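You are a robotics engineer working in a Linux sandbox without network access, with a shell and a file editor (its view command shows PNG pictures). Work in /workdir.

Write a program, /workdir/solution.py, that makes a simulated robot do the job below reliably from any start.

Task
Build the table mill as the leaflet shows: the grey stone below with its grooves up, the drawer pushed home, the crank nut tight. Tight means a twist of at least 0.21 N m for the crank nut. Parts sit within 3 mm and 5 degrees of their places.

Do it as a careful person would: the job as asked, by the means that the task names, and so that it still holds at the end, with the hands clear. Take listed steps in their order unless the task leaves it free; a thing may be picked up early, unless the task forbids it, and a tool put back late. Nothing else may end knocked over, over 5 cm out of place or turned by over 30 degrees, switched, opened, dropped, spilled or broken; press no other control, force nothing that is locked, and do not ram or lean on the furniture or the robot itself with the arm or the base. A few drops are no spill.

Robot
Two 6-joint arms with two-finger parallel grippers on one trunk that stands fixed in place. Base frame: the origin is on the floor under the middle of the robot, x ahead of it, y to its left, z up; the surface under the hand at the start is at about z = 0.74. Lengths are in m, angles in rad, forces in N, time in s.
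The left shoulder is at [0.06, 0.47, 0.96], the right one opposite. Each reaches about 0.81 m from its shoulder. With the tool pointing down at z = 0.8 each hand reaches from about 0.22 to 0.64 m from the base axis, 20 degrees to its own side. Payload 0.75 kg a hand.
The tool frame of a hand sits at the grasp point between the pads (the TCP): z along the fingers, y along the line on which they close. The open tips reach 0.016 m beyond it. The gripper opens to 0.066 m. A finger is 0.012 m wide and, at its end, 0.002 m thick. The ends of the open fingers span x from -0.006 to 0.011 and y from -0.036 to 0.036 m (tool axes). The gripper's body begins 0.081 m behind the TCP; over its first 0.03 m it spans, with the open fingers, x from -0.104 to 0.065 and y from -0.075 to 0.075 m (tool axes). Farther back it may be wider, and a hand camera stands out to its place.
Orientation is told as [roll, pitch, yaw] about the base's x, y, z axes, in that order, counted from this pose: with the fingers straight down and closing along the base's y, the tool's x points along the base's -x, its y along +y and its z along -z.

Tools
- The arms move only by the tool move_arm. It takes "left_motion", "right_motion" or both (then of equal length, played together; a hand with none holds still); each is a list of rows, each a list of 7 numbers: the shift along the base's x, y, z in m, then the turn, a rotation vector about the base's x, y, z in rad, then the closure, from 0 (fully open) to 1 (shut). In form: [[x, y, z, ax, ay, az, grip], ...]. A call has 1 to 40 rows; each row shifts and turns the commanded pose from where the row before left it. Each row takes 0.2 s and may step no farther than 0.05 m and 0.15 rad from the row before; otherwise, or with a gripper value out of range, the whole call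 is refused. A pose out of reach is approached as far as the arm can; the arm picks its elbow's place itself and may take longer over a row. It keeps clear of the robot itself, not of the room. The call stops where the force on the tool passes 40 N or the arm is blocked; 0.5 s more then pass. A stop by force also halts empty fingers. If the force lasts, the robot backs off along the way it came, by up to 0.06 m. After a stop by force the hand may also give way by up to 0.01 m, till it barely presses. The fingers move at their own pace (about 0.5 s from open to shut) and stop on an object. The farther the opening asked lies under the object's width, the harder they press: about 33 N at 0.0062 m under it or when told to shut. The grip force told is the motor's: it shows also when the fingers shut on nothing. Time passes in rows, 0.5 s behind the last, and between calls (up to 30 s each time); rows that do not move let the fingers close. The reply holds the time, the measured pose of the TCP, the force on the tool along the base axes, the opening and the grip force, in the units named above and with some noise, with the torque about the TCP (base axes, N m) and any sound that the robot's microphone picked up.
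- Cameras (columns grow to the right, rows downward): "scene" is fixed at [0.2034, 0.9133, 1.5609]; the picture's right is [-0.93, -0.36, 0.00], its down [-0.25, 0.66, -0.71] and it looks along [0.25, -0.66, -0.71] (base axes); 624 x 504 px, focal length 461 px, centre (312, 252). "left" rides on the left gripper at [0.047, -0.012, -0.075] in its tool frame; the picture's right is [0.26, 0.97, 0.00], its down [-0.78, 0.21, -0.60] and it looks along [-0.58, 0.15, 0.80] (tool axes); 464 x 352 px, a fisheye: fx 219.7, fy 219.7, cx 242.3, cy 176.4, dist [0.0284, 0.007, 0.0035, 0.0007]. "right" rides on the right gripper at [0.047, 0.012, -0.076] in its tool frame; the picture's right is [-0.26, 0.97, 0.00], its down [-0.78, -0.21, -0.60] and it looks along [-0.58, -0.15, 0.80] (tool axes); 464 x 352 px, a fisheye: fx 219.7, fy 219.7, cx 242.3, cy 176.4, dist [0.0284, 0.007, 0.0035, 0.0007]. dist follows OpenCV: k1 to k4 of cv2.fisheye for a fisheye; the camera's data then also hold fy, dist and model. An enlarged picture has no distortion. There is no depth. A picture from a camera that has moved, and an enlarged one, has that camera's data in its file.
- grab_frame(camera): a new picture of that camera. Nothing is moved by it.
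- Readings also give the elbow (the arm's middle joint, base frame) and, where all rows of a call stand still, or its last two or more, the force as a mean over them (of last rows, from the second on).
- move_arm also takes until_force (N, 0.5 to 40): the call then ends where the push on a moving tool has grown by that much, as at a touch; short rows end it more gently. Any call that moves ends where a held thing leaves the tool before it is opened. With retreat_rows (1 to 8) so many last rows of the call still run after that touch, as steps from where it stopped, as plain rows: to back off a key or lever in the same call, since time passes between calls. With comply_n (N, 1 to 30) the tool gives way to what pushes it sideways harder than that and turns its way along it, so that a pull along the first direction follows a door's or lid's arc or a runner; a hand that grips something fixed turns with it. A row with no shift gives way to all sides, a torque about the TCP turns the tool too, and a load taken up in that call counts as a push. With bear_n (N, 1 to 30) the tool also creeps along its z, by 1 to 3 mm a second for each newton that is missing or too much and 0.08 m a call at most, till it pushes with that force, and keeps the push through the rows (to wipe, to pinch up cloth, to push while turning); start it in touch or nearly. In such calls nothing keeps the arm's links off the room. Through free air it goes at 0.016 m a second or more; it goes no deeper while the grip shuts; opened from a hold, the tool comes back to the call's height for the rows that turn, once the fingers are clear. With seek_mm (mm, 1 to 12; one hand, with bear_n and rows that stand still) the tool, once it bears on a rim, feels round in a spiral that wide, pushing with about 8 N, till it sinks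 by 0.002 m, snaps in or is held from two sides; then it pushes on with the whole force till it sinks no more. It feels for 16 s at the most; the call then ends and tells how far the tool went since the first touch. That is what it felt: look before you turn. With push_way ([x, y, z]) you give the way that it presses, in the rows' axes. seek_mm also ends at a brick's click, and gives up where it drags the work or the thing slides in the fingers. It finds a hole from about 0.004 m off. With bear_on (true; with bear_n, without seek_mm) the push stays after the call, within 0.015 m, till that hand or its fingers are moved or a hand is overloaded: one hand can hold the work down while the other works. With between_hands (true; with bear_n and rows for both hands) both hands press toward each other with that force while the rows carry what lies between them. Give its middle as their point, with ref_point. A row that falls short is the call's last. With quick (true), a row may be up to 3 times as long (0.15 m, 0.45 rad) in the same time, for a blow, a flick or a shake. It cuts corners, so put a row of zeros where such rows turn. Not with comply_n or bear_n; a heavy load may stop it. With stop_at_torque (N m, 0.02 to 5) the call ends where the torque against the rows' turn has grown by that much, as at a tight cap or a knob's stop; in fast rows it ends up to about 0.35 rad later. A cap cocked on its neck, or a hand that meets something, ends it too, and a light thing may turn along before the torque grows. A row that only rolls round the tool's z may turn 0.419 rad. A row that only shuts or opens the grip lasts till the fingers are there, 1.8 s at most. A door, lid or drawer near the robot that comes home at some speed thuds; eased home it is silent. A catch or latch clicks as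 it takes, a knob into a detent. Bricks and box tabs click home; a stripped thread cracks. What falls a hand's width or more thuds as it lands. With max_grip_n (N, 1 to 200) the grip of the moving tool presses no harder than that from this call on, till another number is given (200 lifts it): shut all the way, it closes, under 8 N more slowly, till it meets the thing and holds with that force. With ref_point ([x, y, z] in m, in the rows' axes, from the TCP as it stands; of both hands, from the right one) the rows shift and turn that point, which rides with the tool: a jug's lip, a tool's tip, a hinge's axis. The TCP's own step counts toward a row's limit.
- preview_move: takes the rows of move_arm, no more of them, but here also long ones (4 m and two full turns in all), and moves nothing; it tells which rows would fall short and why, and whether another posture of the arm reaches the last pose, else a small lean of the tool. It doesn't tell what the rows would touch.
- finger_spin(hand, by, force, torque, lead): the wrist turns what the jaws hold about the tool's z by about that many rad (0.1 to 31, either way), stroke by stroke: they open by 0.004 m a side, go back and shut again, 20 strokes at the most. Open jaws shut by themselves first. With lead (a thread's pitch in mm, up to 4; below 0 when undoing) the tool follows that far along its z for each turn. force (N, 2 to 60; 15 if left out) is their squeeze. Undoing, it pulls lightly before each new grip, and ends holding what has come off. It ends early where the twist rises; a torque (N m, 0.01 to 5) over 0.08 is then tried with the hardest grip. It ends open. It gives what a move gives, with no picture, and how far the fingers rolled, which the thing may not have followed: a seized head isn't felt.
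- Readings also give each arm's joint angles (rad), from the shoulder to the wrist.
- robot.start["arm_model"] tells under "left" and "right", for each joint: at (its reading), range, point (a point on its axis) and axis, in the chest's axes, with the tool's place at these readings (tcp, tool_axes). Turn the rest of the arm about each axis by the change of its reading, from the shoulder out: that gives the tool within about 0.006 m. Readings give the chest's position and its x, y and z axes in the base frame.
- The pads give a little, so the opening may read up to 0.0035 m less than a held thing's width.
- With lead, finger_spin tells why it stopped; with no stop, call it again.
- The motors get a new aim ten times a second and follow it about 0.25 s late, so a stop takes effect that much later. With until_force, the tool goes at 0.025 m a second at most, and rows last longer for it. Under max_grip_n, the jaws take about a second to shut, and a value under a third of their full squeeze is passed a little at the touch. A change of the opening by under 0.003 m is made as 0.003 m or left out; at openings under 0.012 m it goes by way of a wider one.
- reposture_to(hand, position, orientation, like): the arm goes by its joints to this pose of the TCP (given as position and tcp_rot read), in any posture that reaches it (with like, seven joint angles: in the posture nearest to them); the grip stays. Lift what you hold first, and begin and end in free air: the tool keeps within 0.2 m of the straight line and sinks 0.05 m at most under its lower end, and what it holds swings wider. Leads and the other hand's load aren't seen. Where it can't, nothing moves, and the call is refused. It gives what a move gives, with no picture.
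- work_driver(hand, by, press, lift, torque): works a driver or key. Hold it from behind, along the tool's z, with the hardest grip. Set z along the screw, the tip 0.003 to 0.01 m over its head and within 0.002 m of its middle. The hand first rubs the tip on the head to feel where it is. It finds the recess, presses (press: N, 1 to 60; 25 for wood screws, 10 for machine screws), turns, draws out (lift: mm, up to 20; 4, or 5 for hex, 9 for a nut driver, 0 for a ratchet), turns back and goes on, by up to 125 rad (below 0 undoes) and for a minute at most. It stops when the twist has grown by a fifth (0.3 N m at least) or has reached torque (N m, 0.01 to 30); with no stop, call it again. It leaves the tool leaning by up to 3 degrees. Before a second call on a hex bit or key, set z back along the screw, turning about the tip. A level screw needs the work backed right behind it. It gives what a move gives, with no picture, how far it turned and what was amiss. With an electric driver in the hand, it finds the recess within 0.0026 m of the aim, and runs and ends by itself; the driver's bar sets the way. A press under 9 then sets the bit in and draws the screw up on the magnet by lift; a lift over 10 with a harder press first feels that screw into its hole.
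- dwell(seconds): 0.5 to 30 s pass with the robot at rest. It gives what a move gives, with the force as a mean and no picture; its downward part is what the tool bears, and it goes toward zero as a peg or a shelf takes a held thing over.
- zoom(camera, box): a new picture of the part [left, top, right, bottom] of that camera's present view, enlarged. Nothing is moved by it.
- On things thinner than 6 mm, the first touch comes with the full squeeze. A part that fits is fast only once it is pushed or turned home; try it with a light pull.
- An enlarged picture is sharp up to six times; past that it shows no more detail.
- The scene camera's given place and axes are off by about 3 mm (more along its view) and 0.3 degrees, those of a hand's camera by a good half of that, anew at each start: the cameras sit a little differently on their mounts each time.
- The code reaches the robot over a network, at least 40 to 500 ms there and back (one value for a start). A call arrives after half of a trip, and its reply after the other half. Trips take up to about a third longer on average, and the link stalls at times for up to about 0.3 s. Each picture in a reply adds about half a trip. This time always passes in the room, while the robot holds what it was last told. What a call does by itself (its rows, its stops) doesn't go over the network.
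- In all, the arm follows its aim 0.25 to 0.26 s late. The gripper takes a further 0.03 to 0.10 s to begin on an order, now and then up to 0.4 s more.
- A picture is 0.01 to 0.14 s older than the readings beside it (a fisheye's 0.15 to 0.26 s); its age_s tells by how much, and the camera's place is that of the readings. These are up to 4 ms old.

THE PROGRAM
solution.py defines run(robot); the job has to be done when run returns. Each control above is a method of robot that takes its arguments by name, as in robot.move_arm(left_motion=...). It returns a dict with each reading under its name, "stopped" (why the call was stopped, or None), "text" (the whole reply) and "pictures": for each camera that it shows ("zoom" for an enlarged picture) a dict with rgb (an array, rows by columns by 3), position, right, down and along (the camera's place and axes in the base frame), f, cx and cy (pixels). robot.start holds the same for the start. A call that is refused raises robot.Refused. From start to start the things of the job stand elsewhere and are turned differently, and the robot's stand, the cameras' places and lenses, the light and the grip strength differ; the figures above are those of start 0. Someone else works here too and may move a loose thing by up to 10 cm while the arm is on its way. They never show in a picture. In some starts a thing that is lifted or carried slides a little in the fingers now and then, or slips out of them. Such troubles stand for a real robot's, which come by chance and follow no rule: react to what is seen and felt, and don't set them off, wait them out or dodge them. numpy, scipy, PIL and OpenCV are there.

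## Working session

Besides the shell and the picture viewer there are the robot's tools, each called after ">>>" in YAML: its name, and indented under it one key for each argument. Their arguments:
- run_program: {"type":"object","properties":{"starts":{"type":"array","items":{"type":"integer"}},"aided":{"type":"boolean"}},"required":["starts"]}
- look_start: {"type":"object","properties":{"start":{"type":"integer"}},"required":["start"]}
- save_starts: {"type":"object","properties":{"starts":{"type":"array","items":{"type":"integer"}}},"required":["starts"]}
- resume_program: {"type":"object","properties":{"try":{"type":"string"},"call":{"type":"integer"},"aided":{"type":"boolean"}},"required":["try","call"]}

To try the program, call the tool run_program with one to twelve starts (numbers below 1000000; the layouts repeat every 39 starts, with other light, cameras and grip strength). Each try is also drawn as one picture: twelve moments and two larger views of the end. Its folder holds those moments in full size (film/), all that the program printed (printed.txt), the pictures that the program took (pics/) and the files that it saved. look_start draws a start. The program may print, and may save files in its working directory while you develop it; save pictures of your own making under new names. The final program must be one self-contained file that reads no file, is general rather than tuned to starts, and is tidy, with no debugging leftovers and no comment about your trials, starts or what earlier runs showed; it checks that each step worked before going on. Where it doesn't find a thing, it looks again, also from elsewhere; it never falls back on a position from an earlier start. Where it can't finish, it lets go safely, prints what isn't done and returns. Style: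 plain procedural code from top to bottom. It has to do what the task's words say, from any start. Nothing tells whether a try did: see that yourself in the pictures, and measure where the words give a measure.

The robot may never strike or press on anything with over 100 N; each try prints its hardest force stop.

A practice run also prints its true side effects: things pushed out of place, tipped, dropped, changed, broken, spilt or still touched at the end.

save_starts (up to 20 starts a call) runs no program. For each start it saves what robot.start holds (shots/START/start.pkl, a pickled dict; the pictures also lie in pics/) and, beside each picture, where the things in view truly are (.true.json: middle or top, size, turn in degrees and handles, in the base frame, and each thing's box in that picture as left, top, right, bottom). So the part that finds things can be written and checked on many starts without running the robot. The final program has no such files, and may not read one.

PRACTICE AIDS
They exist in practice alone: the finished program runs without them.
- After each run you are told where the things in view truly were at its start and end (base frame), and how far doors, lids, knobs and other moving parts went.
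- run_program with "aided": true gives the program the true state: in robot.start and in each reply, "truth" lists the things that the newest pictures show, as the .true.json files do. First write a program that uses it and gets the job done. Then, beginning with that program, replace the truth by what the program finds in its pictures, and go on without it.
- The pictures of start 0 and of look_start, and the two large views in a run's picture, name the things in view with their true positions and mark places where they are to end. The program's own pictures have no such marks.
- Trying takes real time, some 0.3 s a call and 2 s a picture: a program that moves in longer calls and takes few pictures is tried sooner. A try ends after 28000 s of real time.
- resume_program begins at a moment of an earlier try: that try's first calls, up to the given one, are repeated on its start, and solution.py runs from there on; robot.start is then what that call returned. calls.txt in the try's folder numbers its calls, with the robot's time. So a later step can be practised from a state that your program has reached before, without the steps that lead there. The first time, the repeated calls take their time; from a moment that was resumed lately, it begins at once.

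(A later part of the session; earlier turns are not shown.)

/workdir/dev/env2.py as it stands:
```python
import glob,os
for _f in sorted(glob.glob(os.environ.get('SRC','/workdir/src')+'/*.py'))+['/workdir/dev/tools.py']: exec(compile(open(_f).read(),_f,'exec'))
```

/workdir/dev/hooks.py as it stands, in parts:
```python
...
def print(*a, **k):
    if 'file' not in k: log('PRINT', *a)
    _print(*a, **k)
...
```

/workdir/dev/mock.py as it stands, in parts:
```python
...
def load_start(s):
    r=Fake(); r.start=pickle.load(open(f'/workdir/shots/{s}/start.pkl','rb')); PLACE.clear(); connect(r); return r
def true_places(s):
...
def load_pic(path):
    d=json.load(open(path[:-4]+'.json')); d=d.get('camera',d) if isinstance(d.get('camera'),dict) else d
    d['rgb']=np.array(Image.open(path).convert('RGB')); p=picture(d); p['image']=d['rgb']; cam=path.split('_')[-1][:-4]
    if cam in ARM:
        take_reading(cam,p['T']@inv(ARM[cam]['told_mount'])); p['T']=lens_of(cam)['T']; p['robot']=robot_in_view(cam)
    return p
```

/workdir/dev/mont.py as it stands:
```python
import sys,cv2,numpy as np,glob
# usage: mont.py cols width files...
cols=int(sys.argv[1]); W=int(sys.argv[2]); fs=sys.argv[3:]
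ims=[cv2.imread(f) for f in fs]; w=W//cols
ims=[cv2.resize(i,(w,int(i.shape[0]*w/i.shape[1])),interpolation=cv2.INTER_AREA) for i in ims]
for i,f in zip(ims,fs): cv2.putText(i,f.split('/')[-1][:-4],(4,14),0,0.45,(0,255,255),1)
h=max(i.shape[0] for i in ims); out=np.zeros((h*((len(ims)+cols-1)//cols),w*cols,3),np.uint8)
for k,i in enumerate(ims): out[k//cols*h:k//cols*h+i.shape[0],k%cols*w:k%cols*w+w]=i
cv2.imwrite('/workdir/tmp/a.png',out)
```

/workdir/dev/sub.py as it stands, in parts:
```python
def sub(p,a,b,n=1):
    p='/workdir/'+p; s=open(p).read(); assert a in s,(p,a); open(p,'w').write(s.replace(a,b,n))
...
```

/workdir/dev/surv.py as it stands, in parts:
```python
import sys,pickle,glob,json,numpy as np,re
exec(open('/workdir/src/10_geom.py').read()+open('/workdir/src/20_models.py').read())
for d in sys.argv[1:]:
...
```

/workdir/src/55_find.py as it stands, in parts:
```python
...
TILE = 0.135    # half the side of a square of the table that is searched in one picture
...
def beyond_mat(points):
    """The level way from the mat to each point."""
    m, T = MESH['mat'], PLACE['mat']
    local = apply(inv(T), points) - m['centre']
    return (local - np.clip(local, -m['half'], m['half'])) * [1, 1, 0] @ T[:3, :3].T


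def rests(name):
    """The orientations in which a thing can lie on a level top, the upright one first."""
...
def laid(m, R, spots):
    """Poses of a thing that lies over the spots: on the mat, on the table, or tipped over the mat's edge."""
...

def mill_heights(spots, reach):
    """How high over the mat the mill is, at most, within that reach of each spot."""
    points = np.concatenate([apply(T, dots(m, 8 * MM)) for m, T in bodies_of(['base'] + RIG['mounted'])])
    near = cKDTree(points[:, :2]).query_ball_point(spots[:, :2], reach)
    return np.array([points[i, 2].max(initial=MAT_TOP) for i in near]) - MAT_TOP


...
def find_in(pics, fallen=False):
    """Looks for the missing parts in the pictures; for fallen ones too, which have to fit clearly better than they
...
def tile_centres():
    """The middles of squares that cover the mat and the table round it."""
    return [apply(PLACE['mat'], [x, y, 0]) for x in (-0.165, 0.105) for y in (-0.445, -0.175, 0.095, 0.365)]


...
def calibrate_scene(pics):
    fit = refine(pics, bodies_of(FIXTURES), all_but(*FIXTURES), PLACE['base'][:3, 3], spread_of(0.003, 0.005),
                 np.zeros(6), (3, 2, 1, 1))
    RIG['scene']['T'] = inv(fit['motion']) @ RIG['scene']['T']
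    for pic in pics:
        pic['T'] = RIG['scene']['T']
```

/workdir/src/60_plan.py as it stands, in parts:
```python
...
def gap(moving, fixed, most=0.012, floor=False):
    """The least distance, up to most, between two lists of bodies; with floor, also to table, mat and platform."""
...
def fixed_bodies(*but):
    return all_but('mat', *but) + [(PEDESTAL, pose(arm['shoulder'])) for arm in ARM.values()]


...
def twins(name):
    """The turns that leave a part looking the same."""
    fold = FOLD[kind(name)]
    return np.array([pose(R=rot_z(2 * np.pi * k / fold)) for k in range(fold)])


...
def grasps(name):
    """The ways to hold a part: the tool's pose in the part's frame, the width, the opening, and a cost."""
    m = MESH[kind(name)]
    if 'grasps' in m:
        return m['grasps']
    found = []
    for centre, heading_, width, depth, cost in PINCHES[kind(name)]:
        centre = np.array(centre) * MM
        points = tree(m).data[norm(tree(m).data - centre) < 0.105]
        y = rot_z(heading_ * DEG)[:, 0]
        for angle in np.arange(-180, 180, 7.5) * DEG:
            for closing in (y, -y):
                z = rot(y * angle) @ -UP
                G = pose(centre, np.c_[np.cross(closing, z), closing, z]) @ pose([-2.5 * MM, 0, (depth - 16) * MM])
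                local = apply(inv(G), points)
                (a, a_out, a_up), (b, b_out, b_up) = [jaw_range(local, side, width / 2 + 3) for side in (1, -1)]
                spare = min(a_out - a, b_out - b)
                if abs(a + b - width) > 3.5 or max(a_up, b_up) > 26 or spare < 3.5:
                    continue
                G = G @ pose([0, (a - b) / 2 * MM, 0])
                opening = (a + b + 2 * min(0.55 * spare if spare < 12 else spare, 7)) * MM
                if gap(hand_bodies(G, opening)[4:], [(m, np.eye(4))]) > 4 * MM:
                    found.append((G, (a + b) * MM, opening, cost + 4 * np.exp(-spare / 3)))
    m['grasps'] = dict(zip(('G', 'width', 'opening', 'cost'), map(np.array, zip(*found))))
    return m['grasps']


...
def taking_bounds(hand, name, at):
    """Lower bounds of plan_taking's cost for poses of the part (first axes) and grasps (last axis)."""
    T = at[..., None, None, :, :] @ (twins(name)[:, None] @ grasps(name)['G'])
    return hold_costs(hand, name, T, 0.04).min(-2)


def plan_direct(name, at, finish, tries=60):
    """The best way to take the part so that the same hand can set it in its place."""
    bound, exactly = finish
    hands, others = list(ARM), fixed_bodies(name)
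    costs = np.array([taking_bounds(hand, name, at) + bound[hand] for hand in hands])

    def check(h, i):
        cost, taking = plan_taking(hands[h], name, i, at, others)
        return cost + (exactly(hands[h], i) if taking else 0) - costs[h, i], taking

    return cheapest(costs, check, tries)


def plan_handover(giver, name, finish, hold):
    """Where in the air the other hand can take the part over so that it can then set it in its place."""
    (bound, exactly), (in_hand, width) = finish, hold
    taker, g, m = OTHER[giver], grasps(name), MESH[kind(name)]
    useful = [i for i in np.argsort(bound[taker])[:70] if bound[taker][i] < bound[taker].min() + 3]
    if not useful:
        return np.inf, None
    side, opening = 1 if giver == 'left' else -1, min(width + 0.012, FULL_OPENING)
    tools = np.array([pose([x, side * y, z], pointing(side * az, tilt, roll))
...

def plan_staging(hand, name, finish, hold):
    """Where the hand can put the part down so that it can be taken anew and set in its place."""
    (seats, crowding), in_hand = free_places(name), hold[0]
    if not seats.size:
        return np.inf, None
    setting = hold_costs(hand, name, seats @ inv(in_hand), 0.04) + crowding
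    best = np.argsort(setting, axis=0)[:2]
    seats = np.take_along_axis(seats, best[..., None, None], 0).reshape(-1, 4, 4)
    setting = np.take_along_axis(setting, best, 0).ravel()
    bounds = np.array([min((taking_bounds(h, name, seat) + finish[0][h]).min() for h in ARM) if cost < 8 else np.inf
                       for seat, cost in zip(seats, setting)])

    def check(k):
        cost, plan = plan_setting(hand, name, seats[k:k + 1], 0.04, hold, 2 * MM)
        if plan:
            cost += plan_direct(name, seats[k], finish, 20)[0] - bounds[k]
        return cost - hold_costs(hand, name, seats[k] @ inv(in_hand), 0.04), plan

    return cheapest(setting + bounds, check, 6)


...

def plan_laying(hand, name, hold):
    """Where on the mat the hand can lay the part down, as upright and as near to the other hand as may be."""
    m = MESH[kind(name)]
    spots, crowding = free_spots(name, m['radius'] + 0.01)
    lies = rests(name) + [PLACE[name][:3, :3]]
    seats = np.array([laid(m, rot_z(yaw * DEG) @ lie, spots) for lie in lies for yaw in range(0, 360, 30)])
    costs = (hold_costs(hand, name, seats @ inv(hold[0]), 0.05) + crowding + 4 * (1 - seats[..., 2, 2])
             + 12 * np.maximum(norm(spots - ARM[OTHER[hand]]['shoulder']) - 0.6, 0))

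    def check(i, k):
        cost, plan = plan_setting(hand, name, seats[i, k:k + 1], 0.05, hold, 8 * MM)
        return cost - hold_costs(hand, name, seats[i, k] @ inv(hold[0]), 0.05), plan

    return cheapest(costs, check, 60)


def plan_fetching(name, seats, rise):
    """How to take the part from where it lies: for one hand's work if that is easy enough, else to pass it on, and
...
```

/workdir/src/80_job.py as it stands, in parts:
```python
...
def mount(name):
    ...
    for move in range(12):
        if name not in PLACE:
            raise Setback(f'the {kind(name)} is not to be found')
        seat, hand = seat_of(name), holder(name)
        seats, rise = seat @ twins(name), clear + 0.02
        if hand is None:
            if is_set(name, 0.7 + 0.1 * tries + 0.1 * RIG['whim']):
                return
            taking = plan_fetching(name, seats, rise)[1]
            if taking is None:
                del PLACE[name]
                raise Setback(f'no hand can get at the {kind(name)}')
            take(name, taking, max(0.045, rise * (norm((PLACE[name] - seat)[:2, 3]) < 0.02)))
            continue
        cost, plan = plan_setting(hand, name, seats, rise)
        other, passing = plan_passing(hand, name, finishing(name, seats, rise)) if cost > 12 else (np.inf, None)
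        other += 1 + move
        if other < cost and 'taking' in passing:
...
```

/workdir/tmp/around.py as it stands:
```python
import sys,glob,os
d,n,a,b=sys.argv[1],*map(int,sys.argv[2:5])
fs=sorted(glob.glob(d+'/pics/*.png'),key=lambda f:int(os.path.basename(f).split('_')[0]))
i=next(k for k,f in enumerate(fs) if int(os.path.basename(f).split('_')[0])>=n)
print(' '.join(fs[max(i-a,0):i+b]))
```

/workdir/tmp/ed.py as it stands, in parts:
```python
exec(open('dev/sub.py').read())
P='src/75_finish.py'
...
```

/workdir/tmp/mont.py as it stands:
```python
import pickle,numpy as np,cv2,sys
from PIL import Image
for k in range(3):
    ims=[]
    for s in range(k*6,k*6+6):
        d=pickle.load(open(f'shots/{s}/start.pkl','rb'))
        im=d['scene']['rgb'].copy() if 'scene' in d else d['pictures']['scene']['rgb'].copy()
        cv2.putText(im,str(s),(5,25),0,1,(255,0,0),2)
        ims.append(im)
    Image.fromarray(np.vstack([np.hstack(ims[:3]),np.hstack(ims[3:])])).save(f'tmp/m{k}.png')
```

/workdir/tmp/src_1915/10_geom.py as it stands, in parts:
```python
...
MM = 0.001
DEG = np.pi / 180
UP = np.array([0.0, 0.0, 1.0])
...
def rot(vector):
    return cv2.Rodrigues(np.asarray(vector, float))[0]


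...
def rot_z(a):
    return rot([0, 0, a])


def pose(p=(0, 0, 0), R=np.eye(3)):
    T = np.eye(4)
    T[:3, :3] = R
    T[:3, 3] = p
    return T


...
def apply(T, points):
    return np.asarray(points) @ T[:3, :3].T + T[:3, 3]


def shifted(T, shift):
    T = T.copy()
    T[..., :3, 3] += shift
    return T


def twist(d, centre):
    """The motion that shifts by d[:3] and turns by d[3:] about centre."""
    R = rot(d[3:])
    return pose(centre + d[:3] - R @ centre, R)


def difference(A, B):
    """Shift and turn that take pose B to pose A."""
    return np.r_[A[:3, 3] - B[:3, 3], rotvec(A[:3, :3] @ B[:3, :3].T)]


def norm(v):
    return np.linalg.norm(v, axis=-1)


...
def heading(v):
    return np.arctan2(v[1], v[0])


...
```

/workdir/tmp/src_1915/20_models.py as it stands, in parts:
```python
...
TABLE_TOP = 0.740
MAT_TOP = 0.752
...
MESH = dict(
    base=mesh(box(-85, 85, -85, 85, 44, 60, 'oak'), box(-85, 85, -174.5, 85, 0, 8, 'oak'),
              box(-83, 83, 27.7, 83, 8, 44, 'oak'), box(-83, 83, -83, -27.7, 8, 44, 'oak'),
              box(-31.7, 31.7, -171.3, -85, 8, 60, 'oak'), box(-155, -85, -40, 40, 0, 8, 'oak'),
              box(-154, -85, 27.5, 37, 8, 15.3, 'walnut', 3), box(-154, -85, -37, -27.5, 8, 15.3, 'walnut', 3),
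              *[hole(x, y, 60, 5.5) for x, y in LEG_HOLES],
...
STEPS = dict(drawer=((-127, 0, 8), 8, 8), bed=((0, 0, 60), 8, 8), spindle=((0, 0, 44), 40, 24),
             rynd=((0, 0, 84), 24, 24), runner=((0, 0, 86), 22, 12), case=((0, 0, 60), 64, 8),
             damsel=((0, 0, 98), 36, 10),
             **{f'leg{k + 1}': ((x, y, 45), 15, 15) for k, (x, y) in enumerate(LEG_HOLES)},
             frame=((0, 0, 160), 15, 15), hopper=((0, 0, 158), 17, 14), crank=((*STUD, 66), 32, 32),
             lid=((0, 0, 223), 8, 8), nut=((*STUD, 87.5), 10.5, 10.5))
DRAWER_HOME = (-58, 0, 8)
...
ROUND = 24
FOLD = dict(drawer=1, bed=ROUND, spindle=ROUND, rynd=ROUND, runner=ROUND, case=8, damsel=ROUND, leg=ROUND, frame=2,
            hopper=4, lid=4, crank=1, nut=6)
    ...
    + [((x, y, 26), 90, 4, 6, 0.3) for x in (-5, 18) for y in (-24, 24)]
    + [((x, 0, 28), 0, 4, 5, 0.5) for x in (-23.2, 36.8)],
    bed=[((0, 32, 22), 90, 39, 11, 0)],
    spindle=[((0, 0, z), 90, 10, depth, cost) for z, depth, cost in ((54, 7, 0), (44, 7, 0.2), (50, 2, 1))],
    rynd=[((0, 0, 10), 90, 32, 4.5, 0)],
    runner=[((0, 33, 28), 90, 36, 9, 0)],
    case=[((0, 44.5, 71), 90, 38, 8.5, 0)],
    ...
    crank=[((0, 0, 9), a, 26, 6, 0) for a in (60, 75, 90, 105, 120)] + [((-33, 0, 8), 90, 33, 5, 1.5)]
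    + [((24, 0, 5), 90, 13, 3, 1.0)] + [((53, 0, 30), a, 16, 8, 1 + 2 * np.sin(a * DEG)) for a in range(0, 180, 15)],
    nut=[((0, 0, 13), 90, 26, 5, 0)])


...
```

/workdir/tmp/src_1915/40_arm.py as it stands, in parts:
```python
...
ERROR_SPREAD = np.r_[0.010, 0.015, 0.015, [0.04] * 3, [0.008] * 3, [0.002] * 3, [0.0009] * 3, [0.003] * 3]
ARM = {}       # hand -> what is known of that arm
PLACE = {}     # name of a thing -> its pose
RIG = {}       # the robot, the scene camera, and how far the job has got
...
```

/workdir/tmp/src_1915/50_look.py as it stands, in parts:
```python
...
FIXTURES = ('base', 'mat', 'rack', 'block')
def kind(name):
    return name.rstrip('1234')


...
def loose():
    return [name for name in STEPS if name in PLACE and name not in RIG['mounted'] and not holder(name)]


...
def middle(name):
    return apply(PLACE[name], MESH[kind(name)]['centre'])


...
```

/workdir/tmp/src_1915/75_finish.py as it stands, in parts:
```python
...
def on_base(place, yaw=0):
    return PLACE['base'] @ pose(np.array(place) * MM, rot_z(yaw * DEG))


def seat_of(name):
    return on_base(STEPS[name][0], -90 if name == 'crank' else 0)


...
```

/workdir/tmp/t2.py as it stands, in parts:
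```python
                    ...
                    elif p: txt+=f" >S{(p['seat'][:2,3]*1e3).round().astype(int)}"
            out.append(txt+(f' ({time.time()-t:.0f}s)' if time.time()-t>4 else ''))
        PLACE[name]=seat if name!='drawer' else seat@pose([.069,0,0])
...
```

```bash
cd /workdir && export OMP_NUM_THREADS=1 OPENBLAS_NUM_THREADS=1; cat > tmp/fr1.py <<'E'
exec(open('dev/mock.py').read())
s=int(sys.argv[1]); target=sys.argv[2]; rng=np.random.default_rng(int(sys.argv[3]))
for trial in range(int(sys.argv[4])):
    load_start(s); PLACE.update(true_places(s))
    for h in ARM: ARM[h]['error']=rng.normal(size=18)*ERROR_SPREAD
    for name in STEPS:
        if name==target: break
        PLACE[name]=seat_of(name) if name!='drawer' else seat_of(name)@pose([.069,0,0])
        RIG['mounted'].append(name)
    for n in loose(): PLACE[n]=twist(rng.normal(size=6)*[.001,.001,.0007,.004,.004,.01],middle(n))@PLACE[n]
    seats=seat_of(target)@twins(target); rise=STEPS[target][1]*MM+.02; t=time.time()
    c,tk=plan_fetching(target,seats,rise)
    print(trial,round(c,1),tk and tk['hand'],round(time.time()-t),flush=True)
E
python3 tmp/fr1.py 219 frame 0 12 > tmp/o1 & 
cat > tmp/fr2.py <<'E'
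exec(open('dev/mock.py').read())
np.set_printoptions(precision=1,suppress=True,linewidth=200)
s=219; load_start(s); true=true_places(s); PLACE.update({k:true[k] for k in FIXTURES})
d='runs/057_start219/pics/'
for name in list(STEPS)[:11]:
    PLACE[name]=seat_of(name) if name!='drawer' else seat_of(name)@pose([.069,0,0]); RIG['mounted'].append(name)
pics=[load_pic(d+f'{k}_zoom.png') for k in range(1038,1047)]
for p in pics: p['robot']=[]; p['camera']='scene'
RIG['scene']['T']=pics[0]['T']; calibrate_scene(pics)
pics=[dict(p,areas=[(c,TILE)]) for p,c in zip(pics,tile_centres()+[PLACE['base'][:3,3]])]
found=find_in(pics)
for n in list(STEPS)[11:]:
    print(n, n in PLACE and difference(PLACE[n],true[n])*1e3, [(round(f[0],2),(f[1][:3,3]*1e3).round()) for f in sorted(found,key=lambda f:-f[0]) if f[2]==n][:3])
print(plan_fetching('frame',seat_of('frame')@twins('frame'),.035)[0])
E
python3 tmp/fr2.py; wait; cat tmp/o1
```

```text
frame [    2.6    -2.4    -1.7     8.2     0.  -3134.2] [(np.float64(0.59), array([ 593., -262.,  750.])), (np.float64(0.57), array([ 593., -262.,  750.])), (np.float64(0.54), array([ 590., -260.,  753.]))]
hopper [   0.4   -0.6    0.2   -1.7    0.3 1569. ] [(np.float64(0.55), array([ 565., -106.,  752.])), (np.float64(0.54), array([ 565., -106.,  752.])), (np.float64(0.53), array([ 565., -106.,  752.]))]
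crank [-0.7  1.   0.   2.2 -5.5 -1. ] [(np.float64(0.56), array([290., 436., 752.])), (np.float64(0.54), array([290., 436., 752.])), (np.float64(0.29), array([281., 436., 752.]))]
lid [   0.7   -0.8   -0.3    0.6   -3.  1571.1] [(np.float64(0.71), array([456., -76., 752.])), (np.float64(0.69), array([455., -75., 752.])), (np.float64(0.69), array([455., -75., 753.]))]
nut [  -0.3    0.    -0.    -0.3    0.8 2077.8] [(np.float64(0.56), array([360.,  25., 752.])), (np.float64(0.53), array([360.,  25., 752.])), (np.float64(0.52), array([360.,  25., 752.]))]
inf
0 6.6 right 3
1 6.4 right 2
2 6.1 right 1
3 inf None 0
4 5.9 right 2
5 7.6 right 1
6 7.9 right 1
7 6.6 right 1
8 6.0 right 1
9 6.1 right 1
10 6.4 right 1
11 5.6 right 1
```

```bash
cd /workdir && python3 dev/mont.py 5 1800 $(python3 tmp/around.py runs/057_start216 1182 9 0) runs/057_start216/pics/{1187_zoom,1195_right,1197_right,1238_right,1239_zoom,1240_zoom,1260_right,1262_right,1343_right,1424_right,1426_right}.png; cat tmp/mc.py; cat tmp/mc1.txt | head -50
```

```text
exec(open('/workdir/dev/mock.py').read())
rng=np.random.default_rng(int(sys.argv[1])); t0=time.time()
names=[n for n in STEPS if kind(n) not in('leg','spindle')]
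while time.time()-t0<float(sys.argv[2]):
    s=rng.integers(39); load_start(s); PLACE.update(true_places(s))
    for h in ARM: choose_home(h)
    name=names[rng.integers(len(names))]; order=list(STEPS)
    k=order.index(name)
    for n in order[:k]: PLACE[n]=seat_of(n) if n!='drawer' else on_base(DRAWER_HOME)
    RIG['mounted']=order[:k]
    if lean(PLACE[name])>0.05: continue
    m=MESH[name]; T0=PLACE[name]
    for _ in range(50):
        T=shifted(T0,rot_z(rng.uniform(0,7))[:,0]*rng.uniform(0.03,0.1))
        if norm(beyond_mat(apply(T,m['mass_centre'])[None]))[0]==0 and 0.012<gap([(m,T)],fixed_bodies(name),0.1)<0.04: break
    else: continue
    PLACE[name]=T; t=time.time()
    c,p=plan_fetching(name,seat_of(name)@twins(name),STEPS[name][1]*MM+0.02)
    print(s,name,round(c,1),T[:2,3].round(3),'gap',round(gap([(m,T)],fixed_bodies(name),0.1)*1e3),round(time.time()-t),flush=True)
18 damsel 0.6 [0.305 0.198] gap 33 0
36 runner 1.4 [0.475 0.309] gap 18 1
26 damsel 1.5 [0.352 0.438] gap 24 0
21 lid 4.9 [ 0.53 -0.11] gap 39 2
24 runner 1.4 [0.397 0.376] gap 38 1
27 hopper 4.3 [ 0.628 -0.17 ] gap 40 1
19 hopper 4.3 [ 0.583 -0.089] gap 23 1
14 frame 6.8 [ 0.497 -0.245] gap 31 1
6 hopper 5.4 [ 0.504 -0.181] gap 25 3
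34 crank 8.2 [0.377 0.288] gap 31 1
27 frame 4.2 [ 0.547 -0.389] gap 19 1
3 damsel 0.8 [0.343 0.46 ] gap 32 0
3 nut 2.8 [0.396 0.012] gap 29 1
37 crank 4.3 [0.327 0.404] gap 37 0
22 case 1.0 [0.45  0.481] gap 18 0
20 runner 1.6 [0.326 0.37 ] gap 19 1
37 rynd 2.8 [0.3   0.471] gap 21 2
27 damsel 1.2 [0.447 0.445] gap 20 0
22 bed 3.1 [0.546 0.383] gap 31 3
24 bed 3.1 [0.531 0.317] gap 17 3
1 case 1.0 [0.467 0.511] gap 35 0
9 case 1.0 [0.569 0.501] gap 39 0
4 drawer 0.7 [0.312 0.02 ] gap 17 1
30 drawer 1.3 [ 0.332 -0.051] gap 33 0
35 runner 1.4 [0.465 0.425] gap 36 1
37 frame 6.8 [ 0.516 -0.259] gap 30 1
12 crank 5.0 [0.42 0.56] gap 24 0
6 frame 7.0 [ 0.602 -0.247] gap 40 1
35 runner 1.5 [0.39  0.439] gap 17 1
18 damsel 0.6 [0.358 0.221] gap 18 0
6 nut 2.8 [0.409 0.001] gap 16 1
11 nut 1.5 [ 0.462 -0.16 ] gap 13 0
16 runner 2.1 [0.374 0.372] gap 30 1
27 nut 2.9 [ 0.446 -0.004] gap 29 0
26 frame 3.6 [ 0.554 -0.379] gap 30 1
31 rynd 2.4 [0.459 0.547] gap 39 2
15 lid 5.0 [ 0.556 -0.119] gap 39 1
19 case 1.0 [0.467 0.513] gap 24 0
11 runner 10.3 [0.465 0.294] gap 25 1
37 case 1.0 [0.463 0.502] gap 30 0
15 hopper 4.5 [ 0.62  -0.077] gap 19 0
4 nut 1.9 [ 0.401 -0.024] gap 24 0
21 hopper 4.1 [ 0.564 -0.174] gap 20 1
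2 bed 3.1 [0.46  0.405] gap 14 2
12 nut 2.8 [0.386 0.045] gap 39 0
13 lid 1.1 [ 0.365 -0.066] gap 25 0
15 case 1.0 [0.492 0.574] gap 24 0
34 nut 2.8 [0.409 0.024] gap 16 0
15 nut 2.9 [0.362 0.08 ] gap 21 0
9 case 1.0 [0.581 0.516] gap 40 0
```

View /workdir/tmp/a.png

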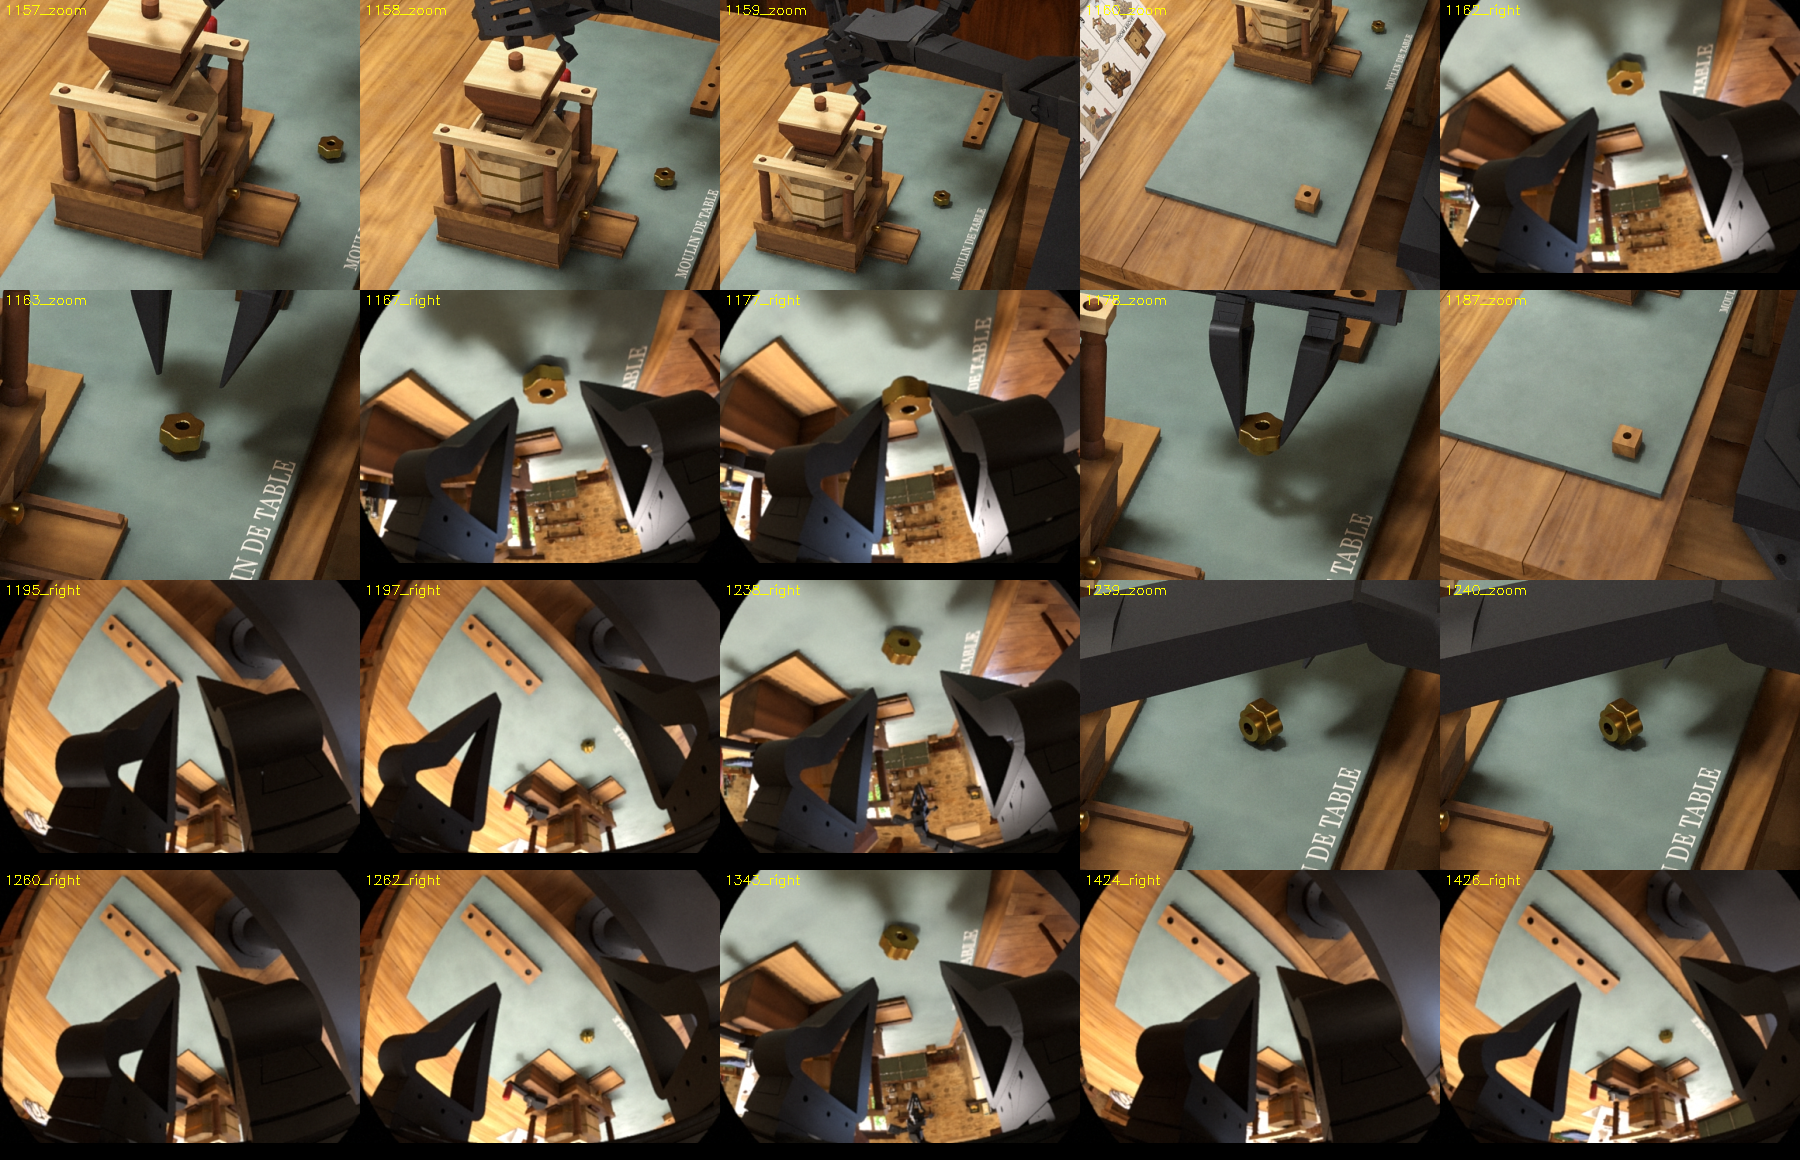

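```bash
cd /workdir && export OMP_NUM_THREADS=1 OPENBLAS_NUM_THREADS=1; cp -r src tmp/src_054; cat > tmp/mc3.py <<'E'
exec(open('/workdir/dev/mock.py').read())
rng=np.random.default_rng(1); N=int(sys.argv[1]); order=list(STEPS)
for name in sys.argv[2:]:
  load_start(0)
  for ri,R in enumerate(rests(name)):
    out=[]; t=time.time()
    while len(out)<N:
        s=rng.integers(39); load_start(s); PLACE.update(true_places(s))
        if name not in PLACE: continue
        k=order.index(name)
        for n in order[:k]: PLACE[n]=seat_of(n) if n!='drawer' else on_base(DRAWER_HOME)
        RIG['mounted']=order[:k]
        m=MESH[kind(name)]; c0=middle(name)
        for _ in range(50):
            c=np.r_[c0[:2]+rot_z(rng.uniform(0,7))[:2,0]*rng.uniform(0,0.08),MAT_TOP]
            T=laid(m,rot_z(rng.uniform(0,7))@R,c[None])[0]
            if norm(beyond_mat(c[None]))[0]==0 and 0.012<gap([(m,T)],fixed_bodies(name),0.1): break
        else: continue
        PLACE[name]=T
        c,p=plan_fetching(name,seat_of(name)@twins(name),STEPS[name][1]*MM+0.02)
        out.append(c)
    print(name,ri,'down',(-R[2]).round(2),'|',' '.join(f'{c:.0f}' for c in out),f'({time.time()-t:.0f}s)',flush=True)
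E
(timeout 560 python3 tmp/mc3.py 5 nut rynd lid damsel spindle leg1 bed runner > tmp/o1 2>&1 &  timeout 560 python3 tmp/mc3.py 5 crank drawer hopper frame case > tmp/o2 2>&1; wait); cat tmp/o1 tmp/o2
```

```text
nut 0 down [ 0. -0. -1.] | 3 3 3 3 2 (4s)
nut 1 down [ 0.    0.81 -0.58] | 38 37 7 7 6 (3s)
nut 2 down [-0.73  0.06 -0.68] | 10 33 8 3 3 (19s)
nut 3 down [ 0. -1. -0.] | inf inf inf inf inf (1s)
nut 4 down [ 0. -0.  1.] | inf inf inf inf inf (2s)
rynd 0 down [ 0. -0. -1.] | 4 3 2 2 3 (16s)
rynd 1 down [ 0. -0.  1.] | inf inf inf inf inf (0s)
lid 0 down [ 0. -0. -1.] | 1 6 7 5 3 (1s)
lid 1 down [0.29 0.12 0.95] | inf inf inf inf inf (1s)
lid 2 down [ 0. -1. -0.] | 9 6 6 6 9 (13s)
lid 3 down [ 0. -0.  1.] | inf inf inf inf inf (1s)
damsel 0 down [ 0. -0. -1.] | 1 1 1 1 1 (1s)
damsel 1 down [-0.92 -0.38  0.01] | 3 17 7 16 16 (58s)
damsel 2 down [ 0. -0.  1.] | 15 15 15 15 15 (64s)
spindle 0 down [ 0. -0. -1.] | 1 2 1 1 1 (12s)
spindle 1 down [ 0.92  0.38 -0.  ] | inf inf 43 inf inf (10s)
spindle 2 down [ 0. -0.  1.] | 41 41 43 42 41 (32s)
leg1 0 down [ 0. -0. -1.] | 2 4 2 3 2 (2s)
leg1 1 down [-0.92 -0.38 -0.  ] | 8 8 9 9 8 (69s)
leg1 2 down [ 0. -0.  1.] | 6 6 6 6 6 (65s)
bed 0 down [ 0. -0. -1.] | 3 3 3 3 3 (9s)
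bed 1 down [ 0.89 -0.45 -0.  ] | 20 12 inf inf 18 (2s)
bed 2 down [ 0. -0.  1.] | inf inf inf inf inf (0s)
runner 0 down [ 0. -0. -1.] | 4 1 1 1 1 (3s)
runner 1 down [-0.71 -0.71 -0.  ] | 11 12 12 11 11 (7s)
runner 2 down [ 0. -0.  1.] | inf inf inf inf inf (0s)
crank 0 down [ 0. -0. -1.] | 5 4 4 5 8 (5s)
crank 1 down [-0.33  0.11  0.94] | 8 8 7 7 8 (22s)
crank 2 down [-0.22 -0.53  0.82] | 8 8 9 8 8 (29s)
crank 3 down [-0.22  0.53  0.82] | 9 9 8 8 8 (20s)
crank 4 down [-0.95  0.31 -0.  ] | 8 13 8 8 9 (14s)
crank 5 down [0.11 0.99 0.  ] | inf 11 inf inf 10 (3s)
crank 6 down [-0.95 -0.31 -0.  ] | 7 7 5 10 8 (16s)
crank 7 down [ 0.11 -0.99  0.  ] | inf inf inf inf 40 (5s)
crank 8 down [ 1. -0. -0.] | 6 6 6 6 6 (22s)
drawer 0 down [ 0. -0. -1.] | 1 2 1 8 1 (2s)
drawer 1 down [ 1. -0. -0.] | 3 5 6 5 4 (2s)
drawer 2 down [ 0. -1. -0.] | inf 38 inf 17 inf (1s)
drawer 3 down [ 0. -0.  1.] | inf inf inf inf inf (1s)
drawer 4 down [ 0.  1. -0.] | inf inf inf inf 15 (1s)
drawer 5 down [-0.84 -0.54  0.  ] | 6 7 49 5 6 (19s)
drawer 6 down [-0.84  0.54  0.  ] | 6 8 30 6 6 (12s)
hopper 0 down [ 0. -0. -1.] | 4 4 4 4 4 (7s)
hopper 1 down [ 0.93 -0.   -0.36] | 6 5 5 7 6 (4s)
hopper 2 down [ 0. -0.  1.] | 7 8 7 8 6 (10s)
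frame 0 down [ 0. -0. -1.] | 4 6 3 4 5 (7s)
frame 1 down [-1.  0. -0.] | 3 4 3 3 3 (4s)
frame 2 down [ 0. -1. -0.] | 5 4 5 7 6 (3s)
frame 3 down [ 0. -0.  1.] | inf 6 inf inf 5 (8s)
case 0 down [ 0. -0. -1.] | 1 2 1 2 1 (1s)
case 1 down [ 0.71  0.71 -0.  ] | inf 9 15 9 16 (4s)
case 2 down [ 0. -0.  1.] | inf inf inf inf inf (0s)
```

```bash
cd /workdir && export OMP_NUM_THREADS=1 OPENBLAS_NUM_THREADS=1; cat > tmp/sp1.py <<'E'
exec(open('/workdir/dev/mock.py').read())
np.set_printoptions(precision=2,suppress=True,linewidth=200)
rng=np.random.default_rng(2); order=list(STEPS); name=sys.argv[1]; ri=int(sys.argv[2])
for f in ('plan_handover','plan_staging','plan_laying','plan_direct'):
    def wrap_(f=f,g=globals()[f]):
        def h(*a,**k):
            r=g(*a,**k)
            if f!='plan_direct' or len(a)==3: print('   ',f,round(r[0],1),end='\n' if f in('plan_laying','plan_direct') else '')
            return r
        return h
    globals()[f]=wrap_()
for trial in range(int(sys.argv[3])):
    s=rng.integers(39); load_start(s); PLACE.update(true_places(s)); R=rests(name)[ri]
    k=order.index(name)
    for n in order[:k]: PLACE[n]=seat_of(n) if n!='drawer' else on_base(DRAWER_HOME)
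    RIG['mounted']=order[:k]
    m=MESH[kind(name)]; c0=middle(name)
    for _ in range(500):
        c=np.r_[c0[:2]+rot_z(rng.uniform(0,7))[:2,0]*rng.uniform(0,0.08),MAT_TOP]
        T=laid(m,rot_z(rng.uniform(0,7))@R,c[None])[0]
        if norm(beyond_mat(c[None]))[0]==0 and 0.012<gap([(m,T)],fixed_bodies(name),0.1): break
    PLACE[name]=T
    print(s,c,'axis',T[:3,2],'gap',round(gap([(m,T)],fixed_bodies(name),0.1)*1e3), {h:np.isfinite(taking_bounds(h,name,T)).sum() for h in ARM})
    c,p=plan_fetching(name,seat_of(name)@twins(name),STEPS[name][1]*MM+0.02); print(' =>',c)
E
python3 tmp/sp1.py spindle 1 6
```

```text
32 [0.32 0.58 0.75] axis [0.51 0.86 0.  ] gap 27 {'left': np.int64(172), 'right': np.int64(0)}
    plan_direct 3.3
 => 3.3405598627042696
10 [0.41 0.52 0.75] axis [-0.87  0.5   0.  ] gap 15 {'left': np.int64(172), 'right': np.int64(0)}
    plan_direct inf
 => inf
35 [0.3  0.51 0.75] axis [0.41 0.91 0.  ] gap 20 {'left': np.int64(170), 'right': np.int64(0)}
    plan_direct inf
 => inf
36 [0.35 0.45 0.75] axis [ 0.19 -0.98  0.  ] gap 18 {'left': np.int64(172), 'right': np.int64(0)}
    plan_direct inf
 => inf
17 [0.36 0.45 0.75] axis [-0.49  0.87  0.  ] gap 24 {'left': np.int64(172), 'right': np.int64(0)}
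    plan_direct inf
 => inf
15 [0.38 0.46 0.75] axis [0.39 0.92 0.  ] gap 26 {'left': np.int64(172), 'right': np.int64(0)}
    plan_direct inf
 => inf
```

```bash
cd /workdir && export OMP_NUM_THREADS=1 OPENBLAS_NUM_THREADS=1; python3 - <<'E'
exec(open('dev/sub.py').read())
m='src/20_models.py'
sub(m,"""    + [((x, 0, 28), 0, 4, 5, 0.5) for x in (-23.2, 36.8)],
""","""    + [((x, 0, 28), 0, 4, 5, 0.5) for x in (-23.2, 36.8)]
    + [((7, y, 16), None, 32, 7, 3) for y in (-22, 22)] + [((7, 0, 7), 90, 52, 6, 3)],
""")
sub(m,"""    rynd=[((0, 0, 10), 90, 32, 4.5, 0)],
""","""    rynd=[((0, 0, 10), 90, 32, 4.5, 0), ((0, 0, 1), 90, 48, 5, 4)],
""")
sub(m,"""for a in range(0, 180, 15)],
    nut=[((0, 0, 13), 90, 26, 5, 0)])""","""for a in range(0, 180, 15)]
    + [((x, y, 7), None, 13, 5, 4) for x, y in ((-28, -8), (-28, 8))] + [((25, 0, 4), None, 7.5, 4, 4)],
    nut=[((0, 0, 13), 90, 26, 5, 0), ((0, 0, 12), 0, 30, 5, 2), ((0, 0, 10.5), 0, 30, 2, 3)])""")
sub('src/60_plan.py',"""        y = rot_z(heading_ * DEG)[:, 0]
""","""        y, across = (UP, np.array([1.0, 0, 0])) if heading_ is None else (rot_z(heading_ * DEG)[:, 0], -UP)
""")
sub('src/60_plan.py',"z = rot(y * angle) @ -UP","z = rot(y * angle) @ across")
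sub('src/55_find.py',"""def mill_heights(""","""def resting(name):
    \"\"\"A loose part's pose, raised if it was measured as sunk into the mat. A round one that lies on its side is
    rolled so that the fingers can close on it level.\"\"\"
    T = PLACE[name]
    if FOLD[kind(name)] == ROUND and abs(T[2, 2]) < 0.5:
        T = T @ pose(R=rot_z(heading(T[2, :2])))
    V = apply(T, MESH[kind(name)]['V'])
    depths = np.where(norm(beyond_mat(V)) > 0, TABLE_TOP, MAT_TOP) - V[:, 2]
    return shifted(T, depths[depths < 5 * MM].max(initial=0) * UP)


def mill_heights(""")
sub('src/80_job.py',"""            taking = plan_fetching(name, seats, rise)[1]
""","""            PLACE[name] = resting(name)
            taking = plan_fetching(name, seats, rise)[1]
""")
E
sed -i 's/^        PLACE\[name\]=T$/        PLACE[name]=T; PLACE[name]=resting(name)/; s/^    PLACE\[name\]=T$/    PLACE[name]=T; PLACE[name]=resting(name)/' tmp/mc3.py tmp/sp1.py
sed -i "s/^print(plan_fetching/PLACE['frame']=resting('frame'); print(plan_fetching/" tmp/fr2.py
(timeout 570 sh -c 'python3 tmp/fr2.py | tail -1; python3 tmp/mc3.py 6 nut rynd spindle' > tmp/o1 2>&1 &  timeout 570 python3 tmp/mc3.py 6 crank drawer > tmp/o2 2>&1; wait); cat tmp/o1 tmp/o2
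```

```text
6.987792219546254
nut 0 down [ 0. -0. -1.] | 3 3 3 3 2 2 (4s)
nut 1 down [ 0.    0.81 -0.58] | 5 5 7 5 6 37 (9s)
nut 2 down [-0.73  0.06 -0.68] | 5 3 3 3 3 2 (10s)
nut 3 down [ 0. -1. -0.] | 5 5 6 5 6 14 (8s)
nut 4 down [ 0. -0.  1.] | 13 13 13 13 13 13 (35s)
rynd 0 down [ 0. -0. -1.] | 2 3 3 3 3 3 (18s)
rynd 1 down [ 0. -0.  1.] | 17 26 26 17 26 27 (35s)
spindle 0 down [ 0. -0. -1.] | 1 1 1 1 2 1 (16s)
spindle 1 down [ 0.92  0.38 -0.  ] | 13 14 42 13 inf 19 (33s)
spindle 2 down [ 0. -0.  1.] | 43 41 41 42 41 42 (41s)
crank 0 down [ 0. -0. -1.] | 5 4 4 5 8 5 (5s)
crank 1 down [-0.33  0.11  0.94] | 7 7 8 7 7 7 (29s)
crank 2 down [-0.22 -0.53  0.82] | 8 8 8 9 9 10 (32s)
crank 3 down [-0.22  0.53  0.82] | 9 10 8 8 8 8 (27s)
crank 4 down [-0.95  0.31 -0.  ] | 12 10 8 7 6 6 (9s)
crank 5 down [0.11 0.99 0.  ] | 7 9 18 5 9 9 (14s)
crank 6 down [-0.95 -0.31 -0.  ] | 7 7 7 7 8 7 (23s)
crank 7 down [ 0.11 -0.99  0.  ] | 10 9 9 9 9 9 (18s)
crank 8 down [ 1. -0. -0.] | 6 6 5 6 6 6 (21s)
drawer 0 down [ 0. -0. -1.] | 1 1 5 4 1 2 (4s)
drawer 1 down [ 1. -0. -0.] | 3 6 4 6 6 6 (16s)
drawer 2 down [ 0. -1. -0.] | 8 8 8 9 inf 8 (44s)
drawer 3 down [ 0. -0.  1.] | 10 12 13 12 13 13 (20s)
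drawer 4 down [ 0.  1. -0.] | inf 8 8 6 8 6 (25s)
drawer 5 down [-0.84 -0.54  0.  ] | 8 5 8 8 5 8 (36s)
drawer 6 down [-0.84  0.54  0.  ] | 38 6 7 8 6 5 (26s)
```

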